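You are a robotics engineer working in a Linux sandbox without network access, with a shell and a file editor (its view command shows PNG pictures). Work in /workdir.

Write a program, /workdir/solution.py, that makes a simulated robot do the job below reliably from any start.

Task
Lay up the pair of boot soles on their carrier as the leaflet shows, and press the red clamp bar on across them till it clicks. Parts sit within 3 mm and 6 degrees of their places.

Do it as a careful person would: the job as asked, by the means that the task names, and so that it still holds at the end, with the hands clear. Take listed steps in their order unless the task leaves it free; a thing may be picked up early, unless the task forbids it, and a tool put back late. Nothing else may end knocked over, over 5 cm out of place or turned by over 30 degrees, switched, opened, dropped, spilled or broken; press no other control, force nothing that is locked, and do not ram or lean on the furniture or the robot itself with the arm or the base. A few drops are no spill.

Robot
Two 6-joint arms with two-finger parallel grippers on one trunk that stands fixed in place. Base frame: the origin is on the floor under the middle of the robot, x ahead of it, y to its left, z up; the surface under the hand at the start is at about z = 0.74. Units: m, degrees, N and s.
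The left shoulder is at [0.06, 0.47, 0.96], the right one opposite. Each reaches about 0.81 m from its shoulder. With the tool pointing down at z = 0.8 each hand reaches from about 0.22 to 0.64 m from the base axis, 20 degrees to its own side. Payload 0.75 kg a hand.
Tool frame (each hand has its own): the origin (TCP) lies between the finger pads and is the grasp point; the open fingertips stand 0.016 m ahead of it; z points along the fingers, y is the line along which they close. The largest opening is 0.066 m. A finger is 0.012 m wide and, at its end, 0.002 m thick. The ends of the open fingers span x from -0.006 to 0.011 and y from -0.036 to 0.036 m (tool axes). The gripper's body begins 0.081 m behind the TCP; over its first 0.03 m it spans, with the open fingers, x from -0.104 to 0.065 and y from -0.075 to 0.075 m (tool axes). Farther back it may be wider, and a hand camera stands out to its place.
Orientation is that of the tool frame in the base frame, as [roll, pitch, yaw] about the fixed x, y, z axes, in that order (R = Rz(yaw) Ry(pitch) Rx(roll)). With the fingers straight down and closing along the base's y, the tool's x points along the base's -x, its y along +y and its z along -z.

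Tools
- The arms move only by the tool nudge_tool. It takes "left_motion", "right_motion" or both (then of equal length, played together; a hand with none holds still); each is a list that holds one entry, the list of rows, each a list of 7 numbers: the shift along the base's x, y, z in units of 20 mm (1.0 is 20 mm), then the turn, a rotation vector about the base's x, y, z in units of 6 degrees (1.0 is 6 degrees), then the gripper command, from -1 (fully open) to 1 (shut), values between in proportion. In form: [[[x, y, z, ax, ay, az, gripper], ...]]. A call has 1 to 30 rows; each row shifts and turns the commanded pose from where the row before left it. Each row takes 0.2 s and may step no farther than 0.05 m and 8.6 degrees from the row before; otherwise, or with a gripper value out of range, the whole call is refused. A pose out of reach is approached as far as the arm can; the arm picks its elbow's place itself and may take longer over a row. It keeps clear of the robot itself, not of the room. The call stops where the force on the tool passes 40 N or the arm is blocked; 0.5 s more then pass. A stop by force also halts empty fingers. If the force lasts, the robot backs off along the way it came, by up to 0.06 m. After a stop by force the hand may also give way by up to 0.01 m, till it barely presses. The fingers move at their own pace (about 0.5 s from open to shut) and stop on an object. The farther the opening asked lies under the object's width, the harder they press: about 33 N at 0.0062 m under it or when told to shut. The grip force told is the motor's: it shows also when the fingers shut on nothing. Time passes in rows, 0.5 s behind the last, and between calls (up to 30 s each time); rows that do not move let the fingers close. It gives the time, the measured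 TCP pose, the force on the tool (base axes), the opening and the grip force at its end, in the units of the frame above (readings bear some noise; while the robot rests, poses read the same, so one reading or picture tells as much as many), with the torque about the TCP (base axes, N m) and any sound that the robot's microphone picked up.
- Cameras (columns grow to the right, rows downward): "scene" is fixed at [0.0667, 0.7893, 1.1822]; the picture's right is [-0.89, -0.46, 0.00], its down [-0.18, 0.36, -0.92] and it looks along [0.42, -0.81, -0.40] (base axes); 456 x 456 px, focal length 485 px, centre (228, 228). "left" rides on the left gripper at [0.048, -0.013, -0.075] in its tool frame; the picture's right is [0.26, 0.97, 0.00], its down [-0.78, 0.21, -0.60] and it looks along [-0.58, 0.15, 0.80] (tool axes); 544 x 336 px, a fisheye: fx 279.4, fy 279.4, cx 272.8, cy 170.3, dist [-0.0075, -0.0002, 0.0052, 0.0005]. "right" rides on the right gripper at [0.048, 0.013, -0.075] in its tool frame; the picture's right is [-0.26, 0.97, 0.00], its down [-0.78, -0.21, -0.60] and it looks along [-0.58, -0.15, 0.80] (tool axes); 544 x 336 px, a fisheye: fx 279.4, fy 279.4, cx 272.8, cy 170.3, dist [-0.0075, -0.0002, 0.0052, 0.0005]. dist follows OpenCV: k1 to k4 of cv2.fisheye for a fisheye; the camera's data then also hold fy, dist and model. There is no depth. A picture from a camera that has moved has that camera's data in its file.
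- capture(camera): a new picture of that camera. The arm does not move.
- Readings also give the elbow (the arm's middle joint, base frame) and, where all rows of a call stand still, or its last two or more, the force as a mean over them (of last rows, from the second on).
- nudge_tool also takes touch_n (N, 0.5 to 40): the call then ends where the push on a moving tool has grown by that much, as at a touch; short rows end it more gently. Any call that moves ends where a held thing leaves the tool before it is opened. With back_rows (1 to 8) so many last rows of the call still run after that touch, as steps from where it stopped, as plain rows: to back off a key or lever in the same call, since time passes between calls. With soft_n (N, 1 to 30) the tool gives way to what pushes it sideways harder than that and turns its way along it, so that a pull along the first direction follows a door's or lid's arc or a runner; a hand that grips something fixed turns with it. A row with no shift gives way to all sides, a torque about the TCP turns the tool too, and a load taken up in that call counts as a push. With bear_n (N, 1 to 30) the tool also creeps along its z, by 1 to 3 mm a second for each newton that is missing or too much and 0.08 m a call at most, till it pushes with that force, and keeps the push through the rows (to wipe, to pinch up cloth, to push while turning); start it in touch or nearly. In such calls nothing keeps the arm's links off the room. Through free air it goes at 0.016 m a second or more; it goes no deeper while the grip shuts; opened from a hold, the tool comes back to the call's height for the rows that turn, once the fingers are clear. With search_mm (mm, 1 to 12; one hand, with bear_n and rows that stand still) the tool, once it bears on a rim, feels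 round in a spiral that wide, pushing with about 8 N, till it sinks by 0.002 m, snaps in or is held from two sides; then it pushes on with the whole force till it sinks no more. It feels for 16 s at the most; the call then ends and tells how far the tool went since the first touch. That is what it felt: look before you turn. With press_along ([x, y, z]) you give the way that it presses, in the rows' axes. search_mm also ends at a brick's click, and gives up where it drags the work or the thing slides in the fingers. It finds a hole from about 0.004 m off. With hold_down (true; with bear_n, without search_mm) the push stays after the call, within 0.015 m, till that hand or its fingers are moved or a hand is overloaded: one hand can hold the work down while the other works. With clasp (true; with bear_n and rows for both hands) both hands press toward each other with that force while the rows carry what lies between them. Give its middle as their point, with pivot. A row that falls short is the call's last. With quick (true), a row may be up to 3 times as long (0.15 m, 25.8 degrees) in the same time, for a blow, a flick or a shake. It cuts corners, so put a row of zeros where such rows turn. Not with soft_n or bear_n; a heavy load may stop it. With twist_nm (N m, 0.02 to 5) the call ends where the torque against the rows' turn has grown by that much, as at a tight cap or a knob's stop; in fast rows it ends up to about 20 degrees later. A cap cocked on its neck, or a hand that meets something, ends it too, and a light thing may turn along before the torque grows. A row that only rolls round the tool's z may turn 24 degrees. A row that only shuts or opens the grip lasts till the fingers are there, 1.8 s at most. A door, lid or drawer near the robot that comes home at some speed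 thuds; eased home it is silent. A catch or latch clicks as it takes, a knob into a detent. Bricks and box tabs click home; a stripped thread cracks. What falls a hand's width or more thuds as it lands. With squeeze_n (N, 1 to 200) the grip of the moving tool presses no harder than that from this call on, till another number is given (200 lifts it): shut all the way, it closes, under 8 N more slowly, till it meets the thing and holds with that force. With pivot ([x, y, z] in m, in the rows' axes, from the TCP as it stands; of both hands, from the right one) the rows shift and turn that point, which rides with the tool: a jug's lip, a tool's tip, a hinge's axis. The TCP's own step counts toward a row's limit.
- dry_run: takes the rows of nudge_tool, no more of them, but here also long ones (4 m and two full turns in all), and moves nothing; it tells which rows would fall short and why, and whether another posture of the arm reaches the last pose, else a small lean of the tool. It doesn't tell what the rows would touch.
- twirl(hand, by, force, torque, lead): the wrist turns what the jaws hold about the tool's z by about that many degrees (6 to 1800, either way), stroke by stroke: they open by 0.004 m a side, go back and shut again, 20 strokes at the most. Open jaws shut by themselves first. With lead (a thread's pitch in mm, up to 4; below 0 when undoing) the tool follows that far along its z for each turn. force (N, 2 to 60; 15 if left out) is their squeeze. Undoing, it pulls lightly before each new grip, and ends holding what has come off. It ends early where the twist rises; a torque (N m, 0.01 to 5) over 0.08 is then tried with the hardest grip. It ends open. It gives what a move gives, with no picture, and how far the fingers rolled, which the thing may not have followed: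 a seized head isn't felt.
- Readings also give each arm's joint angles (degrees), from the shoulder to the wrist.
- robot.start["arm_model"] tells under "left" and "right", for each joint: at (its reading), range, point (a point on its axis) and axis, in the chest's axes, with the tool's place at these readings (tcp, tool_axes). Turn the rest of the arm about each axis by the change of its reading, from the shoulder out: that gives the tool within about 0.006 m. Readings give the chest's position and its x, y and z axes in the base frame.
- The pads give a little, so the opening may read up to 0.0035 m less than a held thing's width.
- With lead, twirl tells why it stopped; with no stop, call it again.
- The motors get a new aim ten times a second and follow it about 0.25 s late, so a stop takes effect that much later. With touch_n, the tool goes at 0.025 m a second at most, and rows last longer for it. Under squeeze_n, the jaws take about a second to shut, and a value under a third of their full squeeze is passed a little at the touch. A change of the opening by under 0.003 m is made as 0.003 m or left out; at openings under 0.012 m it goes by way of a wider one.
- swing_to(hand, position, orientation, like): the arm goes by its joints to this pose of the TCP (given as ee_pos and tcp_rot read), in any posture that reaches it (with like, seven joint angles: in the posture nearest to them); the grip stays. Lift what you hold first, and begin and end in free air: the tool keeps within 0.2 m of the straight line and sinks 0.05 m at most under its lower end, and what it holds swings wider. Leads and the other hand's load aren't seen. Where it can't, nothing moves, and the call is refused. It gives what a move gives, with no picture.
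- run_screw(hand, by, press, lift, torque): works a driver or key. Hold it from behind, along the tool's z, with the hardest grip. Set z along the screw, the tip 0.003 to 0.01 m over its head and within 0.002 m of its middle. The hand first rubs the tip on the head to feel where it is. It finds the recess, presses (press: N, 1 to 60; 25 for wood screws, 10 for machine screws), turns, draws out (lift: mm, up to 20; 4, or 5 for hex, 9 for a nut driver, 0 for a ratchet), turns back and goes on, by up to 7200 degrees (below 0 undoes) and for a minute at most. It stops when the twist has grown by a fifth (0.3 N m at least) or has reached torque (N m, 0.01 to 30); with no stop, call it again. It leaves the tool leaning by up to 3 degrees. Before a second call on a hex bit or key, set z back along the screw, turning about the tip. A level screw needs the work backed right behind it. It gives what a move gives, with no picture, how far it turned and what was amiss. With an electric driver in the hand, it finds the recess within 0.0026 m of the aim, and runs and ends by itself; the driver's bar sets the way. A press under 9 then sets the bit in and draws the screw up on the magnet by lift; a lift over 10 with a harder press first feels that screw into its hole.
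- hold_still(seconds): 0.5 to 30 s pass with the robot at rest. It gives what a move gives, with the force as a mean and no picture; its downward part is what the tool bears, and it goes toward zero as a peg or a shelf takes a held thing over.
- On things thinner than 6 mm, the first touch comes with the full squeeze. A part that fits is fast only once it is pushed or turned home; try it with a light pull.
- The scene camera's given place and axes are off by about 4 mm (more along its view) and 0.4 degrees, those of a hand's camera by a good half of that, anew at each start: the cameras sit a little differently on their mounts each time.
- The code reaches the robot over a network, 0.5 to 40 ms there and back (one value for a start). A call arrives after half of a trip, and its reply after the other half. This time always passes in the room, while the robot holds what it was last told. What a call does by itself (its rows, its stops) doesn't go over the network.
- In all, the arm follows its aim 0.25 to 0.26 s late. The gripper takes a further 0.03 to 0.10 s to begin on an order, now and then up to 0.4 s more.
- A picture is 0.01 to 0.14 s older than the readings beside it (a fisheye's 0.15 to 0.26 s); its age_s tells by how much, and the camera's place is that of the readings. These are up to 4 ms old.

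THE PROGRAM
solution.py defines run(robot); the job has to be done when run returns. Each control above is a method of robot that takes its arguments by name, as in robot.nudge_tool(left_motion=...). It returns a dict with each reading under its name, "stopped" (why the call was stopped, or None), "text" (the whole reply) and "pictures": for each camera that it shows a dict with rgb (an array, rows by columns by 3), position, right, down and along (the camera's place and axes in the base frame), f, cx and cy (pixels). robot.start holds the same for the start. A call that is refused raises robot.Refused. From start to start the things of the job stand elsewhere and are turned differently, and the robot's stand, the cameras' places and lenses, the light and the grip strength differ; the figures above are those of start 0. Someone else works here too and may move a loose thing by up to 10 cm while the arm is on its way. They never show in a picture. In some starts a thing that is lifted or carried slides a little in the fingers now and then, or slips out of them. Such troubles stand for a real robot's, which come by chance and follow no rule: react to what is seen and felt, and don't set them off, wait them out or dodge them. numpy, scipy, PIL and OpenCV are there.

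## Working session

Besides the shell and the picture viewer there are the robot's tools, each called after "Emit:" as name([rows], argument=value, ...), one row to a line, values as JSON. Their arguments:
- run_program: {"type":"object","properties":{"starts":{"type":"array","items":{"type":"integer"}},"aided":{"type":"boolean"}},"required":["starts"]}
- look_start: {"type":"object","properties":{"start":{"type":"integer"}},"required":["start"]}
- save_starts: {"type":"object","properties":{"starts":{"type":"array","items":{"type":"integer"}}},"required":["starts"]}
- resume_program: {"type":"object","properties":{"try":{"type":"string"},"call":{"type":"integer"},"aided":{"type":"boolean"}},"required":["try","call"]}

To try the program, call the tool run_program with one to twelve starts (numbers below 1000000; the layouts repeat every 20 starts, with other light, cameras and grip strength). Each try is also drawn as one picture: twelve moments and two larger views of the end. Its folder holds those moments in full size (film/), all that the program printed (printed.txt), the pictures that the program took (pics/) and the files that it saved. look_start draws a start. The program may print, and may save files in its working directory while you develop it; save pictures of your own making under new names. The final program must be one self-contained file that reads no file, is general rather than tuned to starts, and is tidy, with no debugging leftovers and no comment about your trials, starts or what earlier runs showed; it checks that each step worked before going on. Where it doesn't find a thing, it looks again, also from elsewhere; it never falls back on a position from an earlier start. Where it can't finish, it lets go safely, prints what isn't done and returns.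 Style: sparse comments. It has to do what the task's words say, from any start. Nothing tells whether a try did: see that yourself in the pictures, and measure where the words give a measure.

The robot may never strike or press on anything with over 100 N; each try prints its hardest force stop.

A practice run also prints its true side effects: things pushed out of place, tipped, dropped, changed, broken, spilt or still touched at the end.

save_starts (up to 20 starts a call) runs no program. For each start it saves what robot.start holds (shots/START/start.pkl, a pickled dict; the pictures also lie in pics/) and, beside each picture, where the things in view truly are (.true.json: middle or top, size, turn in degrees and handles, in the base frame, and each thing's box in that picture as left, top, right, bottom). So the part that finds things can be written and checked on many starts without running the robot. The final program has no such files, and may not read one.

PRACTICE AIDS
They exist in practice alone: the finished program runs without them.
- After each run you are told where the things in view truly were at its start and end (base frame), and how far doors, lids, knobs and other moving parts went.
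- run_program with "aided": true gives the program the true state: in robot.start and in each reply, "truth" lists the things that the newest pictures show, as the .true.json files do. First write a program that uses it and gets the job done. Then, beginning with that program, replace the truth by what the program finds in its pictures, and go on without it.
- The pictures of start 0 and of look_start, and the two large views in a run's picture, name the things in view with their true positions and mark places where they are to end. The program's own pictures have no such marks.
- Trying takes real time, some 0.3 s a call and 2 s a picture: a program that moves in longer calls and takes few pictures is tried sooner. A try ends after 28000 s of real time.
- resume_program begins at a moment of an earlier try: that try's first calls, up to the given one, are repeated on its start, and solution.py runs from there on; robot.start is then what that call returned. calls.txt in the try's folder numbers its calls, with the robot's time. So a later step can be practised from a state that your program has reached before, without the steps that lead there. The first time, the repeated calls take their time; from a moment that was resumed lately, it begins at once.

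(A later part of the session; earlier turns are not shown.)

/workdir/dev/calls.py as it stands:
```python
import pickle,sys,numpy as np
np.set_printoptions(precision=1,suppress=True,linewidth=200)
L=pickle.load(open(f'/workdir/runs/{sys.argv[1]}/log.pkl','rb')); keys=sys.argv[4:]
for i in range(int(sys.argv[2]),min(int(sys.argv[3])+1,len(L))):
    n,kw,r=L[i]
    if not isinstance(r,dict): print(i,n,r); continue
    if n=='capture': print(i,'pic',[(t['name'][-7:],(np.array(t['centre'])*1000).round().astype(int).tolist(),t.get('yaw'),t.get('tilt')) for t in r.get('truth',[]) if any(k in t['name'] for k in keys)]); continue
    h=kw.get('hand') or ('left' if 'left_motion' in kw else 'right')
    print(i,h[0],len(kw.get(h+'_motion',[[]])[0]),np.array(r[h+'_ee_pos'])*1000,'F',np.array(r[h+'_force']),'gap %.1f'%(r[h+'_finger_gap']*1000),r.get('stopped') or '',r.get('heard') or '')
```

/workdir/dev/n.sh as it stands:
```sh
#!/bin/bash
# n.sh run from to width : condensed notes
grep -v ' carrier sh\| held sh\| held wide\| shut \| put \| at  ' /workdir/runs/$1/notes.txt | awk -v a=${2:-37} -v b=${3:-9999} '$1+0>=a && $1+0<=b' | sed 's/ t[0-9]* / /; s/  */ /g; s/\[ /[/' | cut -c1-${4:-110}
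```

Emit:
run_program(starts=[79,86,100,101,103,105,107,108,114,116,117,118], aided=true)

```text
start 79: the program ran to its end; ended at 1273 s after 581 calls; force stops 0; side effects: none; picture: runs/025_start79/film.png
truly, at the start (base frame, m): sole carrier middle [0.488, -0.05, 0.769], turned -90.0 degrees; heel counter middle [0.349, 0.226, 0.775], turned 96.0 degrees; toe guard middle [0.613, 0.158, 0.766], turned -90.0 degrees; heel cushion middle [0.389, 0.129, 0.754], turned 142.0 degrees; nylon shank middle [0.525, 0.214, 0.754], turned 75.0 degrees; forefoot pad middle [0.533, 0.15, 0.754], turned -90.0 degrees; left insole middle [0.487, -0.429, 0.763], turned -90.0 degrees; heel counter middle [0.325, -0.285, 0.775], turned 108.0 degrees; toe guard middle [0.661, -0.292, 0.763], turned -5.0 degrees; heel cushion middle [0.454, -0.269, 0.754], turned -169.0 degrees; nylon shank middle [0.44, -0.348, 0.754], turned -106.0 degrees; forefoot pad middle [0.533, -0.25, 0.754], turned -90.0 degrees; right insole middle [0.487, 0.329, 0.763], turned -90.0 degrees; clamp bar middle [0.421, -0.528, 0.754], turned 170.0 degrees; sole parts board middle [0.488, -0.36, 0.75], turned -90.0 degrees; sole parts board middle [0.488, 0.24, 0.75], turned -90.0 degrees
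truly, at the end (base frame, m): sole carrier middle [0.488, -0.05, 0.769], turned -90.0 degrees; heel counter middle [0.37, 0.023, 0.798], turned -90.0 degrees; toe guard middle [0.605, 0.009, 0.789], turned -96.0 degrees; left insole middle [0.487, 0.014, 0.784], turned -90.0 degrees; heel counter middle [0.371, -0.125, 0.798], turned -90.0 degrees; toe guard middle [0.605, -0.109, 0.789], turned -84.0 degrees; right insole middle [0.488, -0.116, 0.784], turned -90.0 degrees; clamp bar middle [0.488, -0.05, 0.794], turned -90.0 degrees; sole parts board middle [0.488, -0.36, 0.75], turned -90.0 degrees; sole parts board middle [0.488, 0.24, 0.75], turned -90.0 degrees; orange t-shirt middle [0.506, -0.748, 0.784], its own corners (two of the hem, then the upper outer ends) [[0.6, -0.739, 0.744], [0.496, -0.767, 0.742], [0.587, -0.619, 0.752], [0.575, -0.807, 0.741]], the middle of its top edge [0.396, -0.715, 0.744], 12% lying open; edge fence middle [0.593, 0.702, 0.769], turned -180.0 degrees
Both soles are laid up and the clamp bar has clicked.

start 86: the program ran to its end; ended at 1354 s after 623 calls; force stops 0; side effects: none; picture: runs/025_start86/film.png
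truly, at the start (base frame, m): sole carrier middle [0.538, 0.05, 0.769], turned -90.0 degrees; heel counter middle [0.413, 0.271, 0.775], turned 76.0 degrees; toe guard middle [0.663, 0.258, 0.766], turned -90.0 degrees; heel cushion middle [0.508, 0.245, 0.754], turned -90.0 degrees; nylon shank middle [0.528, 0.328, 0.754], turned -90.0 degrees; forefoot pad middle [0.583, 0.25, 0.754], turned -90.0 degrees; left insole middle [0.548, -0.336, 0.763], turned -89.0 degrees; heel counter middle [0.411, -0.162, 0.775], turned -167.0 degrees; toe guard middle [0.693, -0.175, 0.766], turned 117.0 degrees; heel cushion middle [0.525, -0.192, 0.754], turned -54.0 degrees; nylon shank middle [0.442, -0.275, 0.754], turned 86.0 degrees; forefoot pad middle [0.59, -0.156, 0.754], turned -89.0 degrees; right insole middle [0.537, 0.429, 0.763], turned -90.0 degrees; clamp bar middle [0.55, -0.409, 0.756], turned -179.0 degrees; sole parts board middle [0.538, 0.34, 0.75], turned -90.0 degrees
truly, at the end (base frame, m): sole carrier middle [0.51, 0.066, 0.769], turned -90.0 degrees; heel counter middle [0.392, 0.139, 0.798], turned -90.0 degrees; toe guard middle [0.627, 0.124, 0.789], turned -95.0 degrees; left insole middle [0.51, 0.13, 0.784], turned -90.0 degrees; heel counter middle [0.392, -0.009, 0.798], turned -90.0 degrees; toe guard middle [0.627, 0.007, 0.789], turned -83.0 degrees; right insole middle [0.508, 0.0, 0.784], turned -90.0 degrees; clamp bar middle [0.51, 0.066, 0.794], turned -90.0 degrees; sole parts board middle [0.538, 0.341, 0.75], turned -90.0 degrees; sole parts board middle [0.547, -0.267, 0.75], turned -89.0 degrees; orange t-shirt middle [0.556, -0.648, 0.784], its own corners (two of the hem, then the upper outer ends) [[0.65, -0.639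, 0.744], [0.546, -0.667, 0.742], [0.637, -0.519, 0.752], [0.625, -0.707, 0.741]], the middle of its top edge [0.446, -0.615, 0.744], 12% lying open
Both soles are laid up and the clamp bar has clicked.

start 100: the program ran to its end; ended at 1259 s after 578 calls; force stops 0; side effects: none; picture: runs/025_start100/film.png
truly, at the start (base frame, m): sole carrier middle [0.488, 0.0, 0.769], turned -90.0 degrees; heel counter middle [0.35, 0.213, 0.775], turned 71.0 degrees; toe guard middle [0.613, 0.208, 0.766], turned -90.0 degrees; heel cushion middle [0.442, 0.195, 0.754], turned -113.0 degrees; nylon shank middle [0.478, 0.278, 0.754], turned -90.0 degrees; forefoot pad middle [0.533, 0.2, 0.754], turned -90.0 degrees; left insole middle [0.48, -0.39, 0.763], turned -87.0 degrees; heel counter middle [0.334, -0.235, 0.775], turned -85.0 degrees; toe guard middle [0.617, -0.225, 0.766], turned -69.0 degrees; heel cushion middle [0.438, -0.243, 0.754], turned 78.0 degrees; nylon shank middle [0.392, -0.327, 0.754], turned -104.0 degrees; forefoot pad middle [0.515, -0.208, 0.754], turned -87.0 degrees; right insole middle [0.487, 0.379, 0.763], turned -90.0 degrees; clamp bar middle [0.485, -0.462, 0.756], turned -177.0 degrees; sole parts board middle [0.477, -0.32, 0.75], turned -87.0 degrees; sole parts board middle [0.488, 0.29, 0.75], turned -90.0 degrees
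truly, at the end (base frame, m): sole carrier middle [0.491, 0.008, 0.769], turned -89.0 degrees; heel counter middle [0.372, 0.08, 0.798], turned -89.0 degrees; toe guard middle [0.606, 0.069, 0.789], turned -96.0 degrees; left insole middle [0.489, 0.073, 0.784], turned -89.0 degrees; heel counter middle [0.374, -0.069, 0.798], turned -89.0 degrees; toe guard middle [0.609, -0.049, 0.789], turned -82.0 degrees; right insole middle [0.492, -0.058, 0.784], turned -89.0 degrees; clamp bar middle [0.491, 0.008, 0.794], turned 91.0 degrees; sole parts board middle [0.477, -0.32, 0.75], turned -87.0 degrees; sole parts board middle [0.488, 0.29, 0.75], turned -90.0 degrees; orange t-shirt middle [0.506, -0.698, 0.784], its own corners (two of the hem, then the upper outer ends) [[0.6, -0.689, 0.744], [0.496, -0.717, 0.742], [0.587, -0.569, 0.752], [0.575, -0.757, 0.741]], the middle of its top edge [0.396, -0.665, 0.744], 12% lying open
Both soles are laid up and the clamp bar has clicked.

start 101: the program ran to its end; ended at 1527 s after 669 calls; force stops 0; side effects: none; picture: runs/025_start101/film.png
truly, at the start (base frame, m): sole carrier middle [0.538, -0.05, 0.769], turned -90.0 degrees; heel counter middle [0.396, 0.161, 0.775], turned 35.0 degrees; toe guard middle [0.69, 0.163, 0.765], turned 176.0 degrees; heel cushion middle [0.498, 0.131, 0.754], turned -25.0 degrees; nylon shank middle [0.56, 0.228, 0.754], turned -94.0 degrees; forefoot pad middle [0.583, 0.15, 0.754], turned -90.0 degrees; left insole middle [0.537, -0.429, 0.763], turned -90.0 degrees; heel counter middle [0.43, -0.272, 0.775], turned 78.0 degrees; toe guard middle [0.714, -0.285, 0.764], turned -98.0 degrees; heel cushion middle [0.532, -0.279, 0.754],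 turned 85.0 degrees; nylon shank middle [0.528, -0.328, 0.754], turned -90.0 degrees; forefoot pad middle [0.619, -0.246, 0.754], turned -176.0 degrees; right insole middle [0.537, 0.329, 0.763], turned -90.0 degrees; clamp bar middle [0.573, -0.514, 0.756], turned -178.0 degrees; sole parts board middle [0.538, 0.24, 0.75], turned -90.0 degrees; sole parts board middle [0.538, -0.36, 0.75], turned -90.0 degrees
truly, at the end (base frame, m): sole carrier middle [0.509, -0.052, 0.769], turned -89.0 degrees; heel counter middle [0.39, 0.02, 0.798], turned -90.0 degrees; toe guard middle [0.625, 0.008, 0.789], turned -96.0 degrees; left insole middle [0.507, 0.011, 0.784], turned -89.0 degrees; heel counter middle [0.393, -0.129, 0.798], turned -88.0 degrees; toe guard middle [0.627, -0.109, 0.789], turned -83.0 degrees; right insole middle [0.511, -0.117, 0.784], turned -89.0 degrees; clamp bar middle [0.509, -0.052, 0.794], turned 91.0 degrees; sole parts board middle [0.538, -0.36, 0.75], turned -90.0 degrees; sole parts board middle [0.54, 0.239, 0.75], turned -90.0 degrees; orange t-shirt middle [0.556, -0.748, 0.784], its own corners (two of the hem, then the upper outer ends) [[0.65, -0.739, 0.744], [0.546, -0.767, 0.742], [0.637, -0.619, 0.752], [0.625, -0.807, 0.741]], the middle of its top edge [0.446, -0.715, 0.744], 12% lying open
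Both soles are laid up and the clamp bar has clicked.

start 103: the program ran to its end; ended at 1934 s after 798 calls; force stops 0; side effects: sole bar is still touched; picture: runs/025_start103/film.png
truly, at the start (base frame, m): sole carrier middle [0.488, 0.1, 0.769], turned -90.0 degrees; heel counter middle [0.342, 0.3, 0.775], turned -149.0 degrees; toe guard middle [0.632, 0.324, 0.766], turned -73.0 degrees; heel cushion middle [0.449, 0.28, 0.754], turned 79.0 degrees; nylon shank middle [0.494, 0.377, 0.754], turned 117.0 degrees; forefoot pad middle [0.533, 0.3, 0.754], turned -90.0 degrees; left insole middle [0.487, -0.279, 0.763], turned -90.0 degrees; heel counter middle [0.377, -0.15, 0.775], turned -178.0 degrees; toe guard middle [0.613, -0.108, 0.766], turned -90.0 degrees; heel cushion middle [0.43, -0.077, 0.754], turned -42.0 degrees; nylon shank middle [0.652, -0.22, 0.754], turned 172.0 degrees; forefoot pad middle [0.533, -0.1, 0.754], turned -90.0 degrees; right insole middle [0.487, 0.479, 0.763], turned -90.0 degrees; clamp bar middle [0.5, -0.363, 0.756], turned -1.0 degrees; sole parts board middle [0.488, 0.39, 0.75], turned -90.0 degrees; sole parts board middle [0.488, -0.21, 0.75], turned -90.0 degrees
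truly, at the end (base frame, m): sole carrier middle [0.494, 0.102, 0.769], turned -89.0 degrees; heel counter middle [0.375, 0.174, 0.798], turned -90.0 degrees; toe guard middle [0.61, 0.161, 0.789], turned -96.0 degrees; left insole middle [0.492, 0.166, 0.784], turned -90.0 degrees; heel counter middle [0.377, 0.026, 0.798], turned -90.0 degrees; toe guard middle [0.611, 0.044, 0.789], turned -83.0 degrees; right insole middle [0.495, 0.036, 0.784], turned -89.0 degrees; clamp bar middle [0.094, 0.033, 0.147], turned -60.0 degrees; sole parts board middle [0.488, 0.39, 0.75], turned -90.0 degrees; orange t-shirt middle [0.506, -0.598, 0.784], its own corners (two of the hem, then the upper outer ends) [[0.6, -0.589, 0.744], [0.496, -0.617, 0.742], [0.587, -0.469, 0.752], [0.575, -0.657, 0.741]], the middle of its top edge [0.396, -0.565, 0.744], 12% lying open; sole parts board middle [0.488, -0.21, 0.75], turned -90.0 degrees
Stopped: the clamp bar is not to be seen.
Not done: lay the clamp bar, press the clamp bar on

start 105: the program ran to its end; ended at 1109 s after 508 calls; force stops 0; side effects: none; picture: runs/025_start105/film.png
truly, at the start (base frame, m): sole carrier middle [0.488, 0.05, 0.769], turned -90.0 degrees; heel counter middle [0.357, 0.295, 0.775], turned 6.0 degrees; toe guard middle [0.613, 0.258, 0.766], turned -90.0 degrees; heel cushion middle [0.458, 0.245, 0.754], turned -90.0 degrees; nylon shank middle [0.478, 0.328, 0.754], turned -90.0 degrees; forefoot pad middle [0.533, 0.25, 0.754], turned -90.0 degrees; left insole middle [0.487, -0.329, 0.763], turned -90.0 degrees; heel counter middle [0.324, -0.173, 0.774], turned 18.0 degrees; toe guard middle [0.661, -0.16, 0.764], turned -100.0 degrees; heel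 cushion middle [0.428, -0.14, 0.754], turned 110.0 degrees; nylon shank middle [0.436, -0.239, 0.754], turned -122.0 degrees; forefoot pad middle [0.533, -0.15, 0.754], turned -90.0 degrees; right insole middle [0.487, 0.429, 0.763], turned -90.0 degrees; clamp bar middle [0.488, -0.402, 0.756], turned -180.0 degrees; sole parts board middle [0.488, 0.34, 0.75], turned -90.0 degrees; sole parts board middle [0.488, -0.26, 0.75], turned -90.0 degrees
truly, at the end (base frame, m): sole carrier middle [0.485, 0.049, 0.769], turned -90.0 degrees; heel counter middle [0.368, 0.124, 0.798], turned -90.0 degrees; toe guard middle [0.602, 0.107, 0.789], turned -97.0 degrees; left insole middle [0.486, 0.114, 0.784], turned -90.0 degrees; heel counter middle [0.368, -0.025, 0.798], turned -90.0 degrees; toe guard middle [0.602, -0.01, 0.789], turned -84.0 degrees; right insole middle [0.485, -0.017, 0.784], turned -90.0 degrees; clamp bar middle [0.485, 0.049, 0.794], turned 90.0 degrees; sole parts board middle [0.488, 0.34, 0.75], turned -90.0 degrees; sole parts board middle [0.488, -0.26, 0.75], turned -90.0 degrees; orange t-shirt middle [0.506, -0.648, 0.784], its own corners (two of the hem, then the upper outer ends) [[0.6, -0.639, 0.744], [0.496, -0.667, 0.742], [0.587, -0.519, 0.752], [0.575, -0.707, 0.741]], the middle of its top edge [0.396, -0.615, 0.744], 12% lying open
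Both soles are laid up and the clamp bar has clicked.

start 107: the program ran to its end; ended at 1112 s after 500 calls; force stops 0; side effects: none; picture: runs/025_start107/film.png
truly, at the start (base frame, m): sole carrier middle [0.438, 0.0, 0.769], turned -90.0 degrees; heel counter middle [0.318, 0.205, 0.775], turned -90.0 degrees; toe guard middle [0.563, 0.208, 0.766], turned -90.0 degrees; heel cushion middle [0.408, 0.195, 0.754], turned -90.0 degrees; nylon shank middle [0.471, 0.276, 0.754], turned 84.0 degrees; forefoot pad middle [0.483, 0.2, 0.754], turned -90.0 degrees; left insole middle [0.437, -0.379, 0.763], turned -90.0 degrees; heel counter middle [0.324, -0.237, 0.775], turned -78.0 degrees; toe guard middle [0.616, -0.232, 0.764], turned 47.0 degrees; heel cushion middle [0.408, -0.195, 0.754], turned -90.0 degrees; nylon shank middle [0.458, -0.261, 0.754], turned 85.0 degrees; forefoot pad middle [0.483, -0.2, 0.754], turned -90.0 degrees; right insole middle [0.437, 0.379, 0.763], turned -90.0 degrees; clamp bar middle [0.438, -0.452, 0.756], turned -180.0 degrees; sole parts board middle [0.438, -0.31, 0.75], turned -90.0 degrees; sole parts board middle [0.438, 0.29, 0.75], turned -90.0 degrees
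truly, at the end (base frame, m): sole carrier middle [0.438, -0.001, 0.769], turned -90.0 degrees; heel counter middle [0.32, 0.073, 0.798], turned -90.0 degrees; toe guard middle [0.555, 0.057, 0.789], turned -96.0 degrees; left insole middle [0.437, 0.063, 0.784], turned -90.0 degrees; heel counter middle [0.32, -0.075, 0.798], turned -90.0 degrees; toe guard middle [0.555, -0.06, 0.789], turned -84.0 degrees; right insole middle [0.437, -0.066, 0.784], turned -90.0 degrees; clamp bar middle [0.438, -0.001, 0.794], turned 90.0 degrees; sole parts board middle [0.438, -0.31, 0.75], turned -90.0 degrees; sole parts board middle [0.438, 0.29, 0.75], turned -90.0 degrees; orange t-shirt middle [0.456, -0.698, 0.784], its own corners (two of the hem, then the upper outer ends) [[0.55, -0.689, 0.744], [0.446, -0.717, 0.742], [0.537, -0.569, 0.752], [0.525, -0.757, 0.741]], the middle of its top edge [0.346, -0.665, 0.744], 12% lying open; polishing cloth middle [0.721, 0.388, 0.761], its own corners [[0.674, 0.344, 0.745], [0.721, 0.298, 0.745], [0.779, 0.433, 0.745], [0.659, 0.402, 0.752]], 22% lying open; edge fence middle [0.543, 0.752, 0.769], turned -180.0 degrees; rag tray middle [0.723, 0.365, 0.757], turned -90.0 degrees
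Both soles are laid up and the clamp bar has clicked.

start 108: the program ran to its end; ended at 1215 s after 574 calls; force stops 0; side effects: none; picture: runs/025_start108/film.png
truly, at the start (base frame, m): sole carrier middle [0.538, 0.0, 0.769], turned -90.0 degrees; heel counter middle [0.405, 0.237, 0.775], turned -18.0 degrees; toe guard middle [0.671, 0.214, 0.766], turned -90.0 degrees; heel cushion middle [0.514, 0.182, 0.754], turned -94.0 degrees; nylon shank middle [0.55, 0.27, 0.754], turned 105.0 degrees; forefoot pad middle [0.591, 0.206, 0.754], turned -90.0 degrees; left insole middle [0.581, -0.403, 0.763], turned -84.0 degrees; heel counter middle [0.443, -0.243, 0.775], turned -84.0 degrees; toe guard middle [0.687, -0.219, 0.766], turned -84.0 degrees; heel cushion middle [0.543, -0.21, 0.754], turned 23.0 degrees; nylon shank middle [0.482, -0.335, 0.754], turned 46.0 degrees; forefoot pad middle [0.606, -0.22, 0.754], turned -84.0 degrees; right insole middle [0.545, 0.386, 0.763], turned -90.0 degrees; clamp bar middle [0.589, -0.476, 0.756], turned -174.0 degrees; sole parts board middle [0.546, 0.296, 0.75], turned -90.0 degrees
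truly, at the end (base frame, m): sole carrier middle [0.509, -0.008, 0.769], turned -91.0 degrees; heel counter middle [0.393, 0.068, 0.798], turned -92.0 degrees; toe guard middle [0.627, 0.048, 0.789], turned -97.0 degrees; left insole middle [0.511, 0.056, 0.784], turned -91.0 degrees; heel counter middle [0.39, -0.081, 0.798], turned -91.0 degrees; toe guard middle [0.624, -0.069, 0.789], turned -84.0 degrees; right insole middle [0.507, -0.073, 0.784], turned -91.0 degrees; clamp bar middle [0.509, -0.008, 0.794], turned -91.0 degrees; sole parts board middle [0.574, -0.334, 0.75], turned -84.0 degrees; sole parts board middle [0.546, 0.296, 0.75], turned -90.0 degrees; orange t-shirt middle [0.556, -0.698, 0.784], its own corners (two of the hem, then the upper outer ends) [[0.65, -0.689, 0.744], [0.546, -0.717, 0.742], [0.637, -0.569, 0.752], [0.625, -0.757, 0.741]], the middle of its top edge [0.446, -0.665, 0.744], 12% lying open
Both soles are laid up and the clamp bar has clicked.

start 114: the program ran to its end; ended at 1248 s after 555 calls; force stops 0; side effects: none; picture: runs/025_start114/film.png
truly, at the start (base frame, m): sole carrier middle [0.488, -0.1, 0.769], turned -90.0 degrees; heel counter middle [0.326, 0.162, 0.775], turned 117.0 degrees; toe guard middle [0.636, 0.115, 0.766], turned -94.0 degrees; heel cushion middle [0.458, 0.095, 0.754], turned -90.0 degrees; nylon shank middle [0.491, 0.174, 0.754], turned 120.0 degrees; forefoot pad middle [0.533, 0.1, 0.754], turned -90.0 degrees; left insole middle [0.5, -0.498, 0.763], turned -85.0 degrees; heel counter middle [0.367, -0.334, 0.775], turned -85.0 degrees; toe guard middle [0.611, -0.317, 0.766], turned -85.0 degrees; heel cushion middle [0.437, -0.312,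 0.754], turned -175.0 degrees; nylon shank middle [0.508, -0.39, 0.754], turned 114.0 degrees; forefoot pad middle [0.531, -0.316, 0.754], turned -85.0 degrees; right insole middle [0.487, 0.279, 0.763], turned -90.0 degrees; clamp bar middle [0.507, -0.571, 0.756], turned -175.0 degrees; sole parts board middle [0.495, -0.429, 0.75], turned -85.0 degrees; sole parts board middle [0.488, 0.19, 0.75], turned -90.0 degrees
truly, at the end (base frame, m): sole carrier middle [0.496, -0.099, 0.769], turned -89.0 degrees; heel counter middle [0.377, -0.028, 0.798], turned -89.0 degrees; toe guard middle [0.612, -0.038, 0.789], turned -96.0 degrees; left insole middle [0.495, -0.035, 0.784], turned -88.0 degrees; heel counter middle [0.38, -0.176, 0.798], turned -89.0 degrees; toe guard middle [0.615, -0.155, 0.789], turned -83.0 degrees; right insole middle [0.498, -0.164, 0.784], turned -89.0 degrees; clamp bar middle [0.496, -0.099, 0.794], turned 91.0 degrees; sole parts board middle [0.495, -0.429, 0.75], turned -85.0 degrees; sole parts board middle [0.488, 0.19, 0.75], turned -90.0 degrees; edge fence middle [0.593, 0.652, 0.769], turned -180.0 degrees
Both soles are laid up and the clamp bar has clicked.

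start 116: the program ran to its end; ended at 1061 s after 464 calls; force stops 0; side effects: none; picture: runs/025_start116/film.png
truly, at the start (base frame, m): sole carrier middle [0.438, -0.05, 0.769], turned -90.0 degrees; heel counter middle [0.318, 0.155, 0.775], turned -90.0 degrees; toe guard middle [0.578, 0.183, 0.766], turned -173.0 degrees; heel cushion middle [0.393, 0.137, 0.754], turned -31.0 degrees; nylon shank middle [0.425, 0.243, 0.754], turned 72.0 degrees; forefoot pad middle [0.483, 0.15, 0.754], turned -90.0 degrees; left insole middle [0.482, -0.452, 0.763], turned -81.0 degrees; heel counter middle [0.301, -0.287, 0.775], turned 22.0 degrees; toe guard middle [0.612, -0.253, 0.764], turned -176.0 degrees; heel cushion middle [0.423, -0.275, 0.754], turned -81.0 degrees; nylon shank middle [0.531, -0.373, 0.754], turned -98.0 degrees; forefoot pad middle [0.498, -0.268, 0.754], turned -81.0 degrees; right insole middle [0.437, 0.329, 0.763], turned -90.0 degrees; clamp bar middle [0.511, -0.529, 0.756], turned 14.0 degrees; sole parts board middle [0.471, -0.384, 0.75], turned -81.0 degrees; sole parts board middle [0.438, 0.24, 0.75], turned -90.0 degrees
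truly, at the end (base frame, m): sole carrier middle [0.438, -0.05, 0.769], turned -90.0 degrees; heel counter middle [0.32, 0.024, 0.798], turned -90.0 degrees; toe guard middle [0.555, 0.009, 0.789], turned -97.0 degrees; left insole middle [0.436, 0.016, 0.784], turned -90.0 degrees; heel counter middle [0.32, -0.125, 0.798], turned -90.0 degrees; toe guard middle [0.554, -0.109, 0.789], turned -84.0 degrees; right insole middle [0.437, -0.115, 0.784], turned -90.0 degrees; clamp bar middle [0.438, -0.05, 0.794], turned -90.0 degrees; sole parts board middle [0.471, -0.383, 0.75], turned -81.0 degrees; sole parts board middle [0.438, 0.24, 0.75], turned -90.0 degrees; orange t-shirt middle [0.456, -0.748, 0.784], its own corners (two of the hem, then the upper outer ends) [[0.55, -0.739, 0.744], [0.446, -0.767, 0.742], [0.537, -0.619, 0.752], [0.525, -0.807, 0.741]], the middle of its top edge [0.346, -0.715, 0.744], 12% lying open; edge fence middle [0.543, 0.702, 0.769], turned -180.0 degrees; polishing cloth middle [0.721, 0.338, 0.761], its own corners [[0.674, 0.294, 0.745], [0.721, 0.248, 0.745], [0.779, 0.383, 0.745], [0.659, 0.352, 0.752]], 22% lying open
Both soles are laid up and the clamp bar has clicked.

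start 117: the program ran to its end; ended at 1361 s after 627 calls; force stops 0; side effects: none; picture: runs/025_start117/film.png
truly, at the start (base frame, m): sole carrier middle [0.588, -0.05, 0.769], turned -90.0 degrees; heel counter middle [0.472, 0.206, 0.775], turned 63.0 degrees; toe guard middle [0.713, 0.158, 0.766], turned -90.0 degrees; heel cushion middle [0.558, 0.145, 0.754], turned -90.0 degrees; nylon shank middle [0.609, 0.241, 0.754], turned -166.0 degrees; forefoot pad middle [0.633, 0.15, 0.754], turned -90.0 degrees; left insole middle [0.604, -0.44, 0.763], turned -90.0 degrees; heel counter middle [0.483, -0.25, 0.775], turned -3.0 degrees; toe guard middle [0.747, -0.297, 0.766], turned -103.0 degrees; heel cushion middle [0.576, -0.256, 0.754], turned -90.0 degrees; nylon shank middle [0.535, -0.345, 0.754], turned -110.0 degrees; forefoot pad middle [0.651, -0.261, 0.754], turned -90.0 degrees; right insole middle [0.587, 0.329, 0.763], turned -90.0 degrees; clamp bar middle [0.604, -0.513, 0.756], turned 180.0 degrees; edge fence middle [0.693, 0.702, 0.769], turned -180.0 degrees; plate board middle [0.693, 0.768, 0.75], turned -90.0 degrees
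truly, at the end (base frame, m): sole carrier middle [0.55, -0.062, 0.769], turned -90.0 degrees; heel counter middle [0.432, 0.012, 0.798], turned -92.0 degrees; toe guard middle [0.666, -0.002, 0.789], turned -97.0 degrees; left insole middle [0.549, 0.003, 0.784], turned -90.0 degrees; heel counter middle [0.432, -0.136, 0.798], turned -90.0 degrees; toe guard middle [0.667, -0.12, 0.789], turned -83.0 degrees; right insole middle [0.549, -0.126, 0.784], turned -90.0 degrees; clamp bar middle [0.55, -0.062, 0.794], turned -90.0 degrees; sole parts board middle [0.605, -0.371, 0.75], turned -90.0 degrees; sole parts board middle [0.588, 0.24, 0.75], turned -90.0 degrees
Both soles are laid up and the clamp bar has clicked.

start 118: the program ran to its end; ended at 1222 s after 538 calls; force stops 0; side effects: none; picture: runs/025_start118/film.png
truly, at the start (base frame, m): sole carrier middle [0.538, 0.05, 0.769], turned -90.0 degrees; heel counter middle [0.418, 0.255, 0.775], turned -90.0 degrees; toe guard middle [0.663, 0.258, 0.766], turned -90.0 degrees; heel cushion middle [0.513, 0.237, 0.754], turned 44.0 degrees; nylon shank middle [0.528, 0.328, 0.754], turned -90.0 degrees; forefoot pad middle [0.583, 0.25, 0.754], turned -90.0 degrees; left insole middle [0.576, -0.354, 0.763], turned -90.0 degrees; heel counter middle [0.414, -0.172, 0.773], turned 11.0 degrees; toe guard middle [0.703, -0.184, 0.766], turned -90.0 degrees; heel cushion middle [0.547, -0.17, 0.754], turned -90.0 degrees; nylon shank middle [0.522, -0.268, 0.754], turned 131.0 degrees; forefoot pad middle [0.622, -0.175, 0.754], turned -90.0 degrees; right insole middle [0.537, 0.429, 0.763], turned -90.0 degrees; clamp bar middle [0.577, -0.427, 0.756], turned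 180.0 degrees; sole parts board middle [0.538, 0.34, 0.75], turned -90.0 degrees; sole parts board middle [0.577, -0.285, 0.75], turned -90.0 degrees
truly, at the end (base frame, m): sole carrier middle [0.51, 0.057, 0.769], turned -90.0 degrees; heel counter middle [0.392, 0.131, 0.798], turned -91.0 degrees; toe guard middle [0.627, 0.115, 0.789], turned -97.0 degrees; left insole middle [0.509, 0.122, 0.784], turned -90.0 degrees; heel counter middle [0.392, -0.017, 0.798], turned -89.0 degrees; toe guard middle [0.626, -0.001, 0.789], turned -83.0 degrees; right insole middle [0.508, -0.008, 0.784], turned -90.0 degrees; clamp bar middle [0.51, 0.057, 0.794], turned -90.0 degrees; sole parts board middle [0.538, 0.34, 0.75], turned -90.0 degrees; sole parts board middle [0.577, -0.285, 0.75], turned -90.0 degrees; orange t-shirt middle [0.556, -0.648, 0.784], its own corners (two of the hem, then the upper outer ends) [[0.65, -0.639, 0.744], [0.546, -0.667, 0.742], [0.637, -0.519, 0.752], [0.625, -0.707, 0.741]], the middle of its top edge [0.446, -0.615, 0.744], 12% lying open
Both soles are laid up and the clamp bar has clicked.
```

```bash
cd /workdir; python3 dev/fin.py '025*'; python3 dev/s.py '025*' | cut -c1-220; grep -n -E "TEXT|TROUBLE" runs/025_start103/notes.txt | cut -c1-170
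```

```text
025_start100 
025_start101 lins(0.1 -2.0 0.0 y0 t0 @668)
025_start103 lgua(0.0 -2.0 0.0 y-0 t0 @797)  bar MISSING
025_start105 lins(2.0 0.0 0.0 y0 t0 @507)
025_start107 
025_start108 lins(1.9 -1.0 0.0 y0 t0 @573)
025_start114 
025_start116 
025_start117 
025_start118 
025_start79 
025_start86 
== 025_start100
36 lehecu l10 p5. | 107 rihecu r10 p2. | 140 lesh l15 p1. | 173 rish r10 p1. | 198 lefopa l25 p1. | 225 rifopa r25 <232 SLIP> r35 r35 p2. | 272 leheco l10 p3. | 305 riheco r10 p2. | 340 letogu l35 l35 p1. | 375 ritogu r3
== 025_start101
 | 36 reach | 41 post | 48 lehecu l10 l10 p1. | 84 rihecu r10 p2. | 117 lesh l20 p2. | 154 rish r10 p2. | 189 lefopa l35 <200 the fingers missed the left forefoot pad> l35 l30(11.1) p1 l40 p7. | 318 rifopa r25 p2. | 361 
== 025_start103
36 lehecu l10 p4. | 90 rihecu r10 p2. | 122 lesh l15 p1. | 146 rish r35 p7. | 222 lefopa l10 p1. | 251 rifopa r15 p1 r40 p1. | 295 leheco l10 p4. | 347 riheco r10 p1. | 369 letogu l20 p1. | 400 ritogu r40 p1 i[0.3 0.2 2.
== 025_start105
36 lehecu l10 p1. | 59 rihecu r10 p7. | 137 lesh l10 p1. | 164 rish r15 p1. | 191 lefopa l20 p1. | 215 rifopa r35 p1. | 242 leheco l10 p1. | 262 riheco r10 p2. | 294 letogu l25 p2. | 331 ritogu r40 p2.......... i[2.5 -0.
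== 025_start107
36 lehecu l10 p1. | 56 rihecu r10 p1. | 78 lesh l10 p3. | 117 rish r10 p1. | 142 lefopa l20 p1. | 168 rifopa r15 p2. | 199 leheco l10 p3. | 234 riheco r10 p1. | 256 letogu l25 p1. | 277 ritogu r20 p1 r25 p2..... i[2.6 0.
== 025_start108
 | 37 reach | 41 post | 48 lehecu l10 p1. | 70 rihecu r10 p1. | 93 lesh l15 p7. | 174 rish r10 p1. | 197 lefopa l30 p1. | 221 rifopa r30 p2. | 257 leheco l10 p3. | 293 riheco r10 p1. | 321 letogu l40 p3. | 364 ritogu r35
== 025_start114
36 lehecu l10 p3. | 72 rihecu r10 p1. | 95 lesh l25 p1. | 125 rish r10 p1. | 146 lefopa l20 p1 r30 p1. | 197 rifopa r10 p2. | 228 leheco l10 p1. | 250 riheco r10 p2. | 280 letogu l35 p1 r35 p1. | 320 ritogu r20 p2.......
== 025_start116
36 lehecu l10 p1. | 56 rihecu r10 p2. | 97 lesh l15 p1. | 122 rish r15 p3. | 160 lefopa l25 p1. | 181 rifopa r10 p1. | 207 leheco l10 p1. | 229 riheco r10 p1. | 254 letogu l25 p1 l35 p1. | 300 ritogu r20 p1........... | 
== 025_start117
 | 36 reach | 41 post | 48 lehecu l10 p2. | 82 rihecu r10 p1. | 112 lesh l30 p1. | 140 rish r10 p3. | 192 lefopa l25(18.8) p1 l-45(13.5) p1. | 243 rifopa r30 p2. | 273 leheco l10 p1. | 297 riheco r10 p1. | 319 letogu l40
== 025_start118
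 | 36 reach | 41 post | 48 lehecu l10 p1. | 72 rihecu r10 p1. | 93 lesh l10 p1. | 118 rish r20 p2. | 148 lefopa l25 p2. | 185 rifopa r40 p1. | 216 leheco l10 p3. | 261 riheco r10 p1. | 293 letogu l30 p1. | 317 ritogu r35
== 025_start79
36 lehecu l10 <49 the fingers missed the left heel cushion> l10 p1. | 80 rihecu r10 p5. | 162 lesh l10 p1. | 187 rish r10 p2. | 218 lefopa l35 p1. | 244 rifopa r20 p1. | 272 leheco l10 l10 p1. | 305 riheco r10 p4. | 351 
== 025_start86
 | 36 reach | 41 post | 48 lehecu l10 p1. | 67 rihecu r10 p6. | 149 lesh l10 p1. | 170 rish r15 p3. | 215 lefopa l20 p1. | 244 rifopa r25 p1 r40 p1 i[0.2 -0.1 3.9 w0.9] i[0.2 0.7 2.9 w0.9] <291 the right forefoot pad doe
463:564 TEXT stopped in row 7 (right hand): the held thing left the tool; the commanded pose is now the measured one thud
464:564 t1211 TROUBLE  the right arm stopped: stopped in row 7 (right hand): the held thing left the tool; the commanded pose is now the measured one
468:592 t1290 TROUBLE  the clamp bar is not to be seen
483:629 t1398 TROUBLE  the clamp bar is not to be seen
488:653 t1474 TROUBLE  the clamp bar is not to be seen
493:677 t1550 TROUBLE  the clamp bar is not to be seen
498:701 t1626 TROUBLE  the clamp bar is not to be seen
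503:725 t1702 TROUBLE  the clamp bar is not to be seen
508:749 t1778 TROUBLE  the clamp bar is not to be seen
513:773 t1854 TROUBLE  the clamp bar is not to be seen
518:797 t1930 TROUBLE  the clamp bar is not to be seen
```

```bash
cd /workdir; dev/n.sh 025_start103 535 565 110; python3 dev/calls.py 025_start103 555 566 'bar' | cut -c1-170; python3 - <<'E'
import glob,pickle,numpy as np
for run in sorted(glob.glob('/workdir/runs/02[0-5]_*')):
    try: L=pickle.load(open(run+'/log.pkl','rb'))
    except: continue
    cur=None;plans={}
    for l in open(run+'/notes.txt'):
        w=l.split()
        if len(w)>3 and w[2]=='plan': plans[int(w[0])]=' '.join(w[3:-3])
    for i,(n,kw,r) in enumerate(L):
        if isinstance(r,dict) and 'left the tool' in (r.get('stopped') or ''):
            h='left' if 'left_motion' in kw else 'right'; rows=np.array(kw[h+'_motion'][0])
            part=plans[max(k for k in plans if k<i)]
            # call where grip shut
            j=i
            while (L[j][0]!='nudge_tool' or h+'_motion' not in L[j][1] or L[j][1][h+'_motion'][0][-1][6]>.99): j-=1
            p0=np.array(L[j+1][2][h+'_ee_pos'])*1000; p=np.array(r[h+'_ee_pos'])*1000
            print(run[14:],i,part,'calls since grip',i-j-1,r['stopped'][8:16],'of',len(rows),'t %.1f'%(r['clock']-L[j+1][2]['clock']),'from grip',(p-p0).round(),'at',p.round(),r.get('heard'))
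E
```

```text
537 right heel counter sh0.90 n124 [0.31 -0.23 -0.18 0.24 0.09 -0.98 0.9 0.26]
537 inspect [0.31 -0.23 -0.18 0.24 0.09 -0.98 0.9 ]
537 plan clamp bar right 6.4 10
539 clamp bar sh0.92 n124 [-0.74 -1.38 4.13 0.08 -0.42 0.09 0.92 0.46]
548 dry [0.91 1.44 3.66 -0.05]
550 poke [0.32 1.56 -0.11 1.76 0.22 1.14 -0.4 ]
554 plan clamp bar right 3.3 40
557 clamp bar sh0.94 n125 [0.89 0.51 0.61 0.04 -0.16 -0.05 0.94 0.43]
564 TEXT stopped in row 7 (right hand): the held thing left the tool; the commanded pose is now the measured o
564 TROUBLE the right arm stopped: stopped in row 7 (right hand): the held thing left the tool; the commanded 
555 r 30 [ 399.8 -103.   812.1] F [ 1.5  3.7 -0.8] gap 66.1  
556 r 14 [364.3 -82.7 817.8] F [1.  2.5 0. ] gap 66.1  
557 pic [('amp bar', [418, -94, 756], 0.0, 0)]
558 r 2 [363.2 -83.4 816.9] F [ 0.7  1.  -0.3] gap 39.1  
559 r 13 [364.3 -84.3 770.3] F [-0.6 -1.6 -0.6] gap 39.1  
560 r 2 [364.3 -84.3 770.5] F [-0.5 -2.4 -0.5] gap 23.2  
561 r 8 [363.2 -84.1 795.8] F [-0.3 -0.6 -0.6] gap 23.2  
562 pic [('amp bar', [417, -93, 781], 0.0, 1)]
563 r 30 [ 299.7 -134.4  813.7] F [-2.6 -4.  -0.4] gap 23.2  
564 r 30 [288.8 -69.5 831.8] F [0.5 1.7 1. ] gap 0.0 stopped in row 7 (right hand): the held thing left the tool; the commanded pose is now the measured one thud
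565 r 5 [287.7 -71.2 886.3] F [-0.1 -0.5 -1.1] gap 0.0  
566 r 0 [285.  -70.  885.1] F [ 3.1  4.6 -1. ] gap 0.0  
020_start24 154 right forefoot pad calls since grip 0 in row 2 of 2 t 0.0 from grip [0. 0. 0.] at [ 563. -276.  772.] None
021_start49 45 left heel cushion calls since grip 3 in row 1 of 20 t 6.0 from grip [ -66. -111.   48.] at [398.  85. 818.] None
021_start50 113 right shank calls since grip 4 in row 2 of 25 t 15.2 from grip [ 44. 228.  42.] at [460. -24. 814.] None
021_start59 142 left forefoot pad calls since grip 0 in row 2 of 2 t 0.0 from grip [0. 0. 0.] at [535. 140. 776.] None
022_start61 153 right shank calls since grip 3 in row 2 of 30 t 8.2 from grip [-30. 153.  47.] at [ 502. -174.  820.] None
022_start64 119 right shank calls since grip 3 in row 2 of 30 t 8.3 from grip [-22. 102.  29.] at [ 520. -283.  805.] None
022_start78 169 right forefoot pad calls since grip 0 in row 2 of 2 t 0.0 from grip [0. 0. 0.] at [ 629. -177.  770.] None
022_start78 369 left insole calls since grip 1 in row 8 of 8 t 1.8 from grip [-1.  2. 22.] at [456.  44. 820.] None
024_start65 167 right forefoot pad calls since grip 0 in row 2 of 2 t 0.0 from grip [0. 0. 0.] at [ 530. -135.  777.] None
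024_start65 189 right forefoot pad calls since grip 0 in row 2 of 2 t 0.0 from grip [0. 0. 0.] at [ 546. -142.  776.] None
024_start79 163 right shank calls since grip 6 in row 4 of 10 t 13.0 from grip [ 34. 222.  35.] at [ 469. -120.  808.] None
024_start98 636 right insole calls since grip 1 in row 3 of 8 t 1.1 from grip [ 2. -0. 12.] at [518. 412. 792.] None
025_start100 232 right forefoot pad calls since grip 0 in row 2 of 2 t 0.0 from grip [0. 0. 0.] at [ 526. -217.  777.] None
025_start101 565 right insole calls since grip 5 in row 7 of 13 t 11.4 from grip [ 31. -58.  12.] at [ 485. -128.  822.] None
025_start103 564 clamp bar calls since grip 4 in row 7 of 30 t 11.2 from grip [-76.  15.  61.] at [289. -70. 832.] thud
025_start114 376 left insole calls since grip 1 in row 6 of 8 t 1.5 from grip [-2.  1. 23.] at [ 476. -494.  806.] None
```

```bash
cd /workdir; ls; wc -l src/*.py; ls dev; cat build.sh
```

```text
build.sh
dev
kin0.py
pics
runs
shots
solution.py
src
start0
v
  139 src/a_geom.py
   96 src/b_arm.py
  226 src/c_shapes.py
  277 src/d_vision.py
   13 src/e_colour.py
  186 src/f_plan.py
  328 src/g_job.py
  338 src/h_lay.py
 1603 total
a1.py
base.py
bundle.py
calls.py
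cam0.py
car.pkl
cs.py
cs2.py
e1.py
e2.py
e3.py
e4.py
e5.py
e6.py
e7.py
e8.py
e9.py
ed.py
fin.py
fitcar.py
fitfinger.py
fitlib.py
fitpart.py
fol.py
fr.py
fr2.py
fr3.py
hv.py
kin.py
lib.py
lint.py
mont.py
n.sh
pk.py
pk2.py
pk3.py
pk4.py
plot.py
prof.py
rec.py
replay.py
s.py
sol_022.py
src_022
src_024
src_025
st.py
t.py
t1.py
t10.py
t11.py
t12.py
t2.py
t3.py
t4.py
t5.py
t6.py
t7.py
t8.py
t9.py
t_dry.py
tplan.py
tr.py
x1.py
x2.py
x3.py
x4.py
y1.py
y2.py
y3.py
y4.py
y5.py
y6.py
y7.py
y8.py
y9.py
z1.py
z10.py
z11.py
z12.py
z13.py
z2.py
z3.py
z4.py
z5.py
z6.py
z7.py
z8.py
z9.py
#!/bin/bash
cd /workdir
if [ "$1" = final ]; then cat src/[a-y]_*.py | grep -v '#dbg$' > solution.py; else cat src/[a-y]_*.py dev/rec.py $2 > solution.py; fi
python3 -c "import ast;ast.parse(open('solution.py').read())"
```

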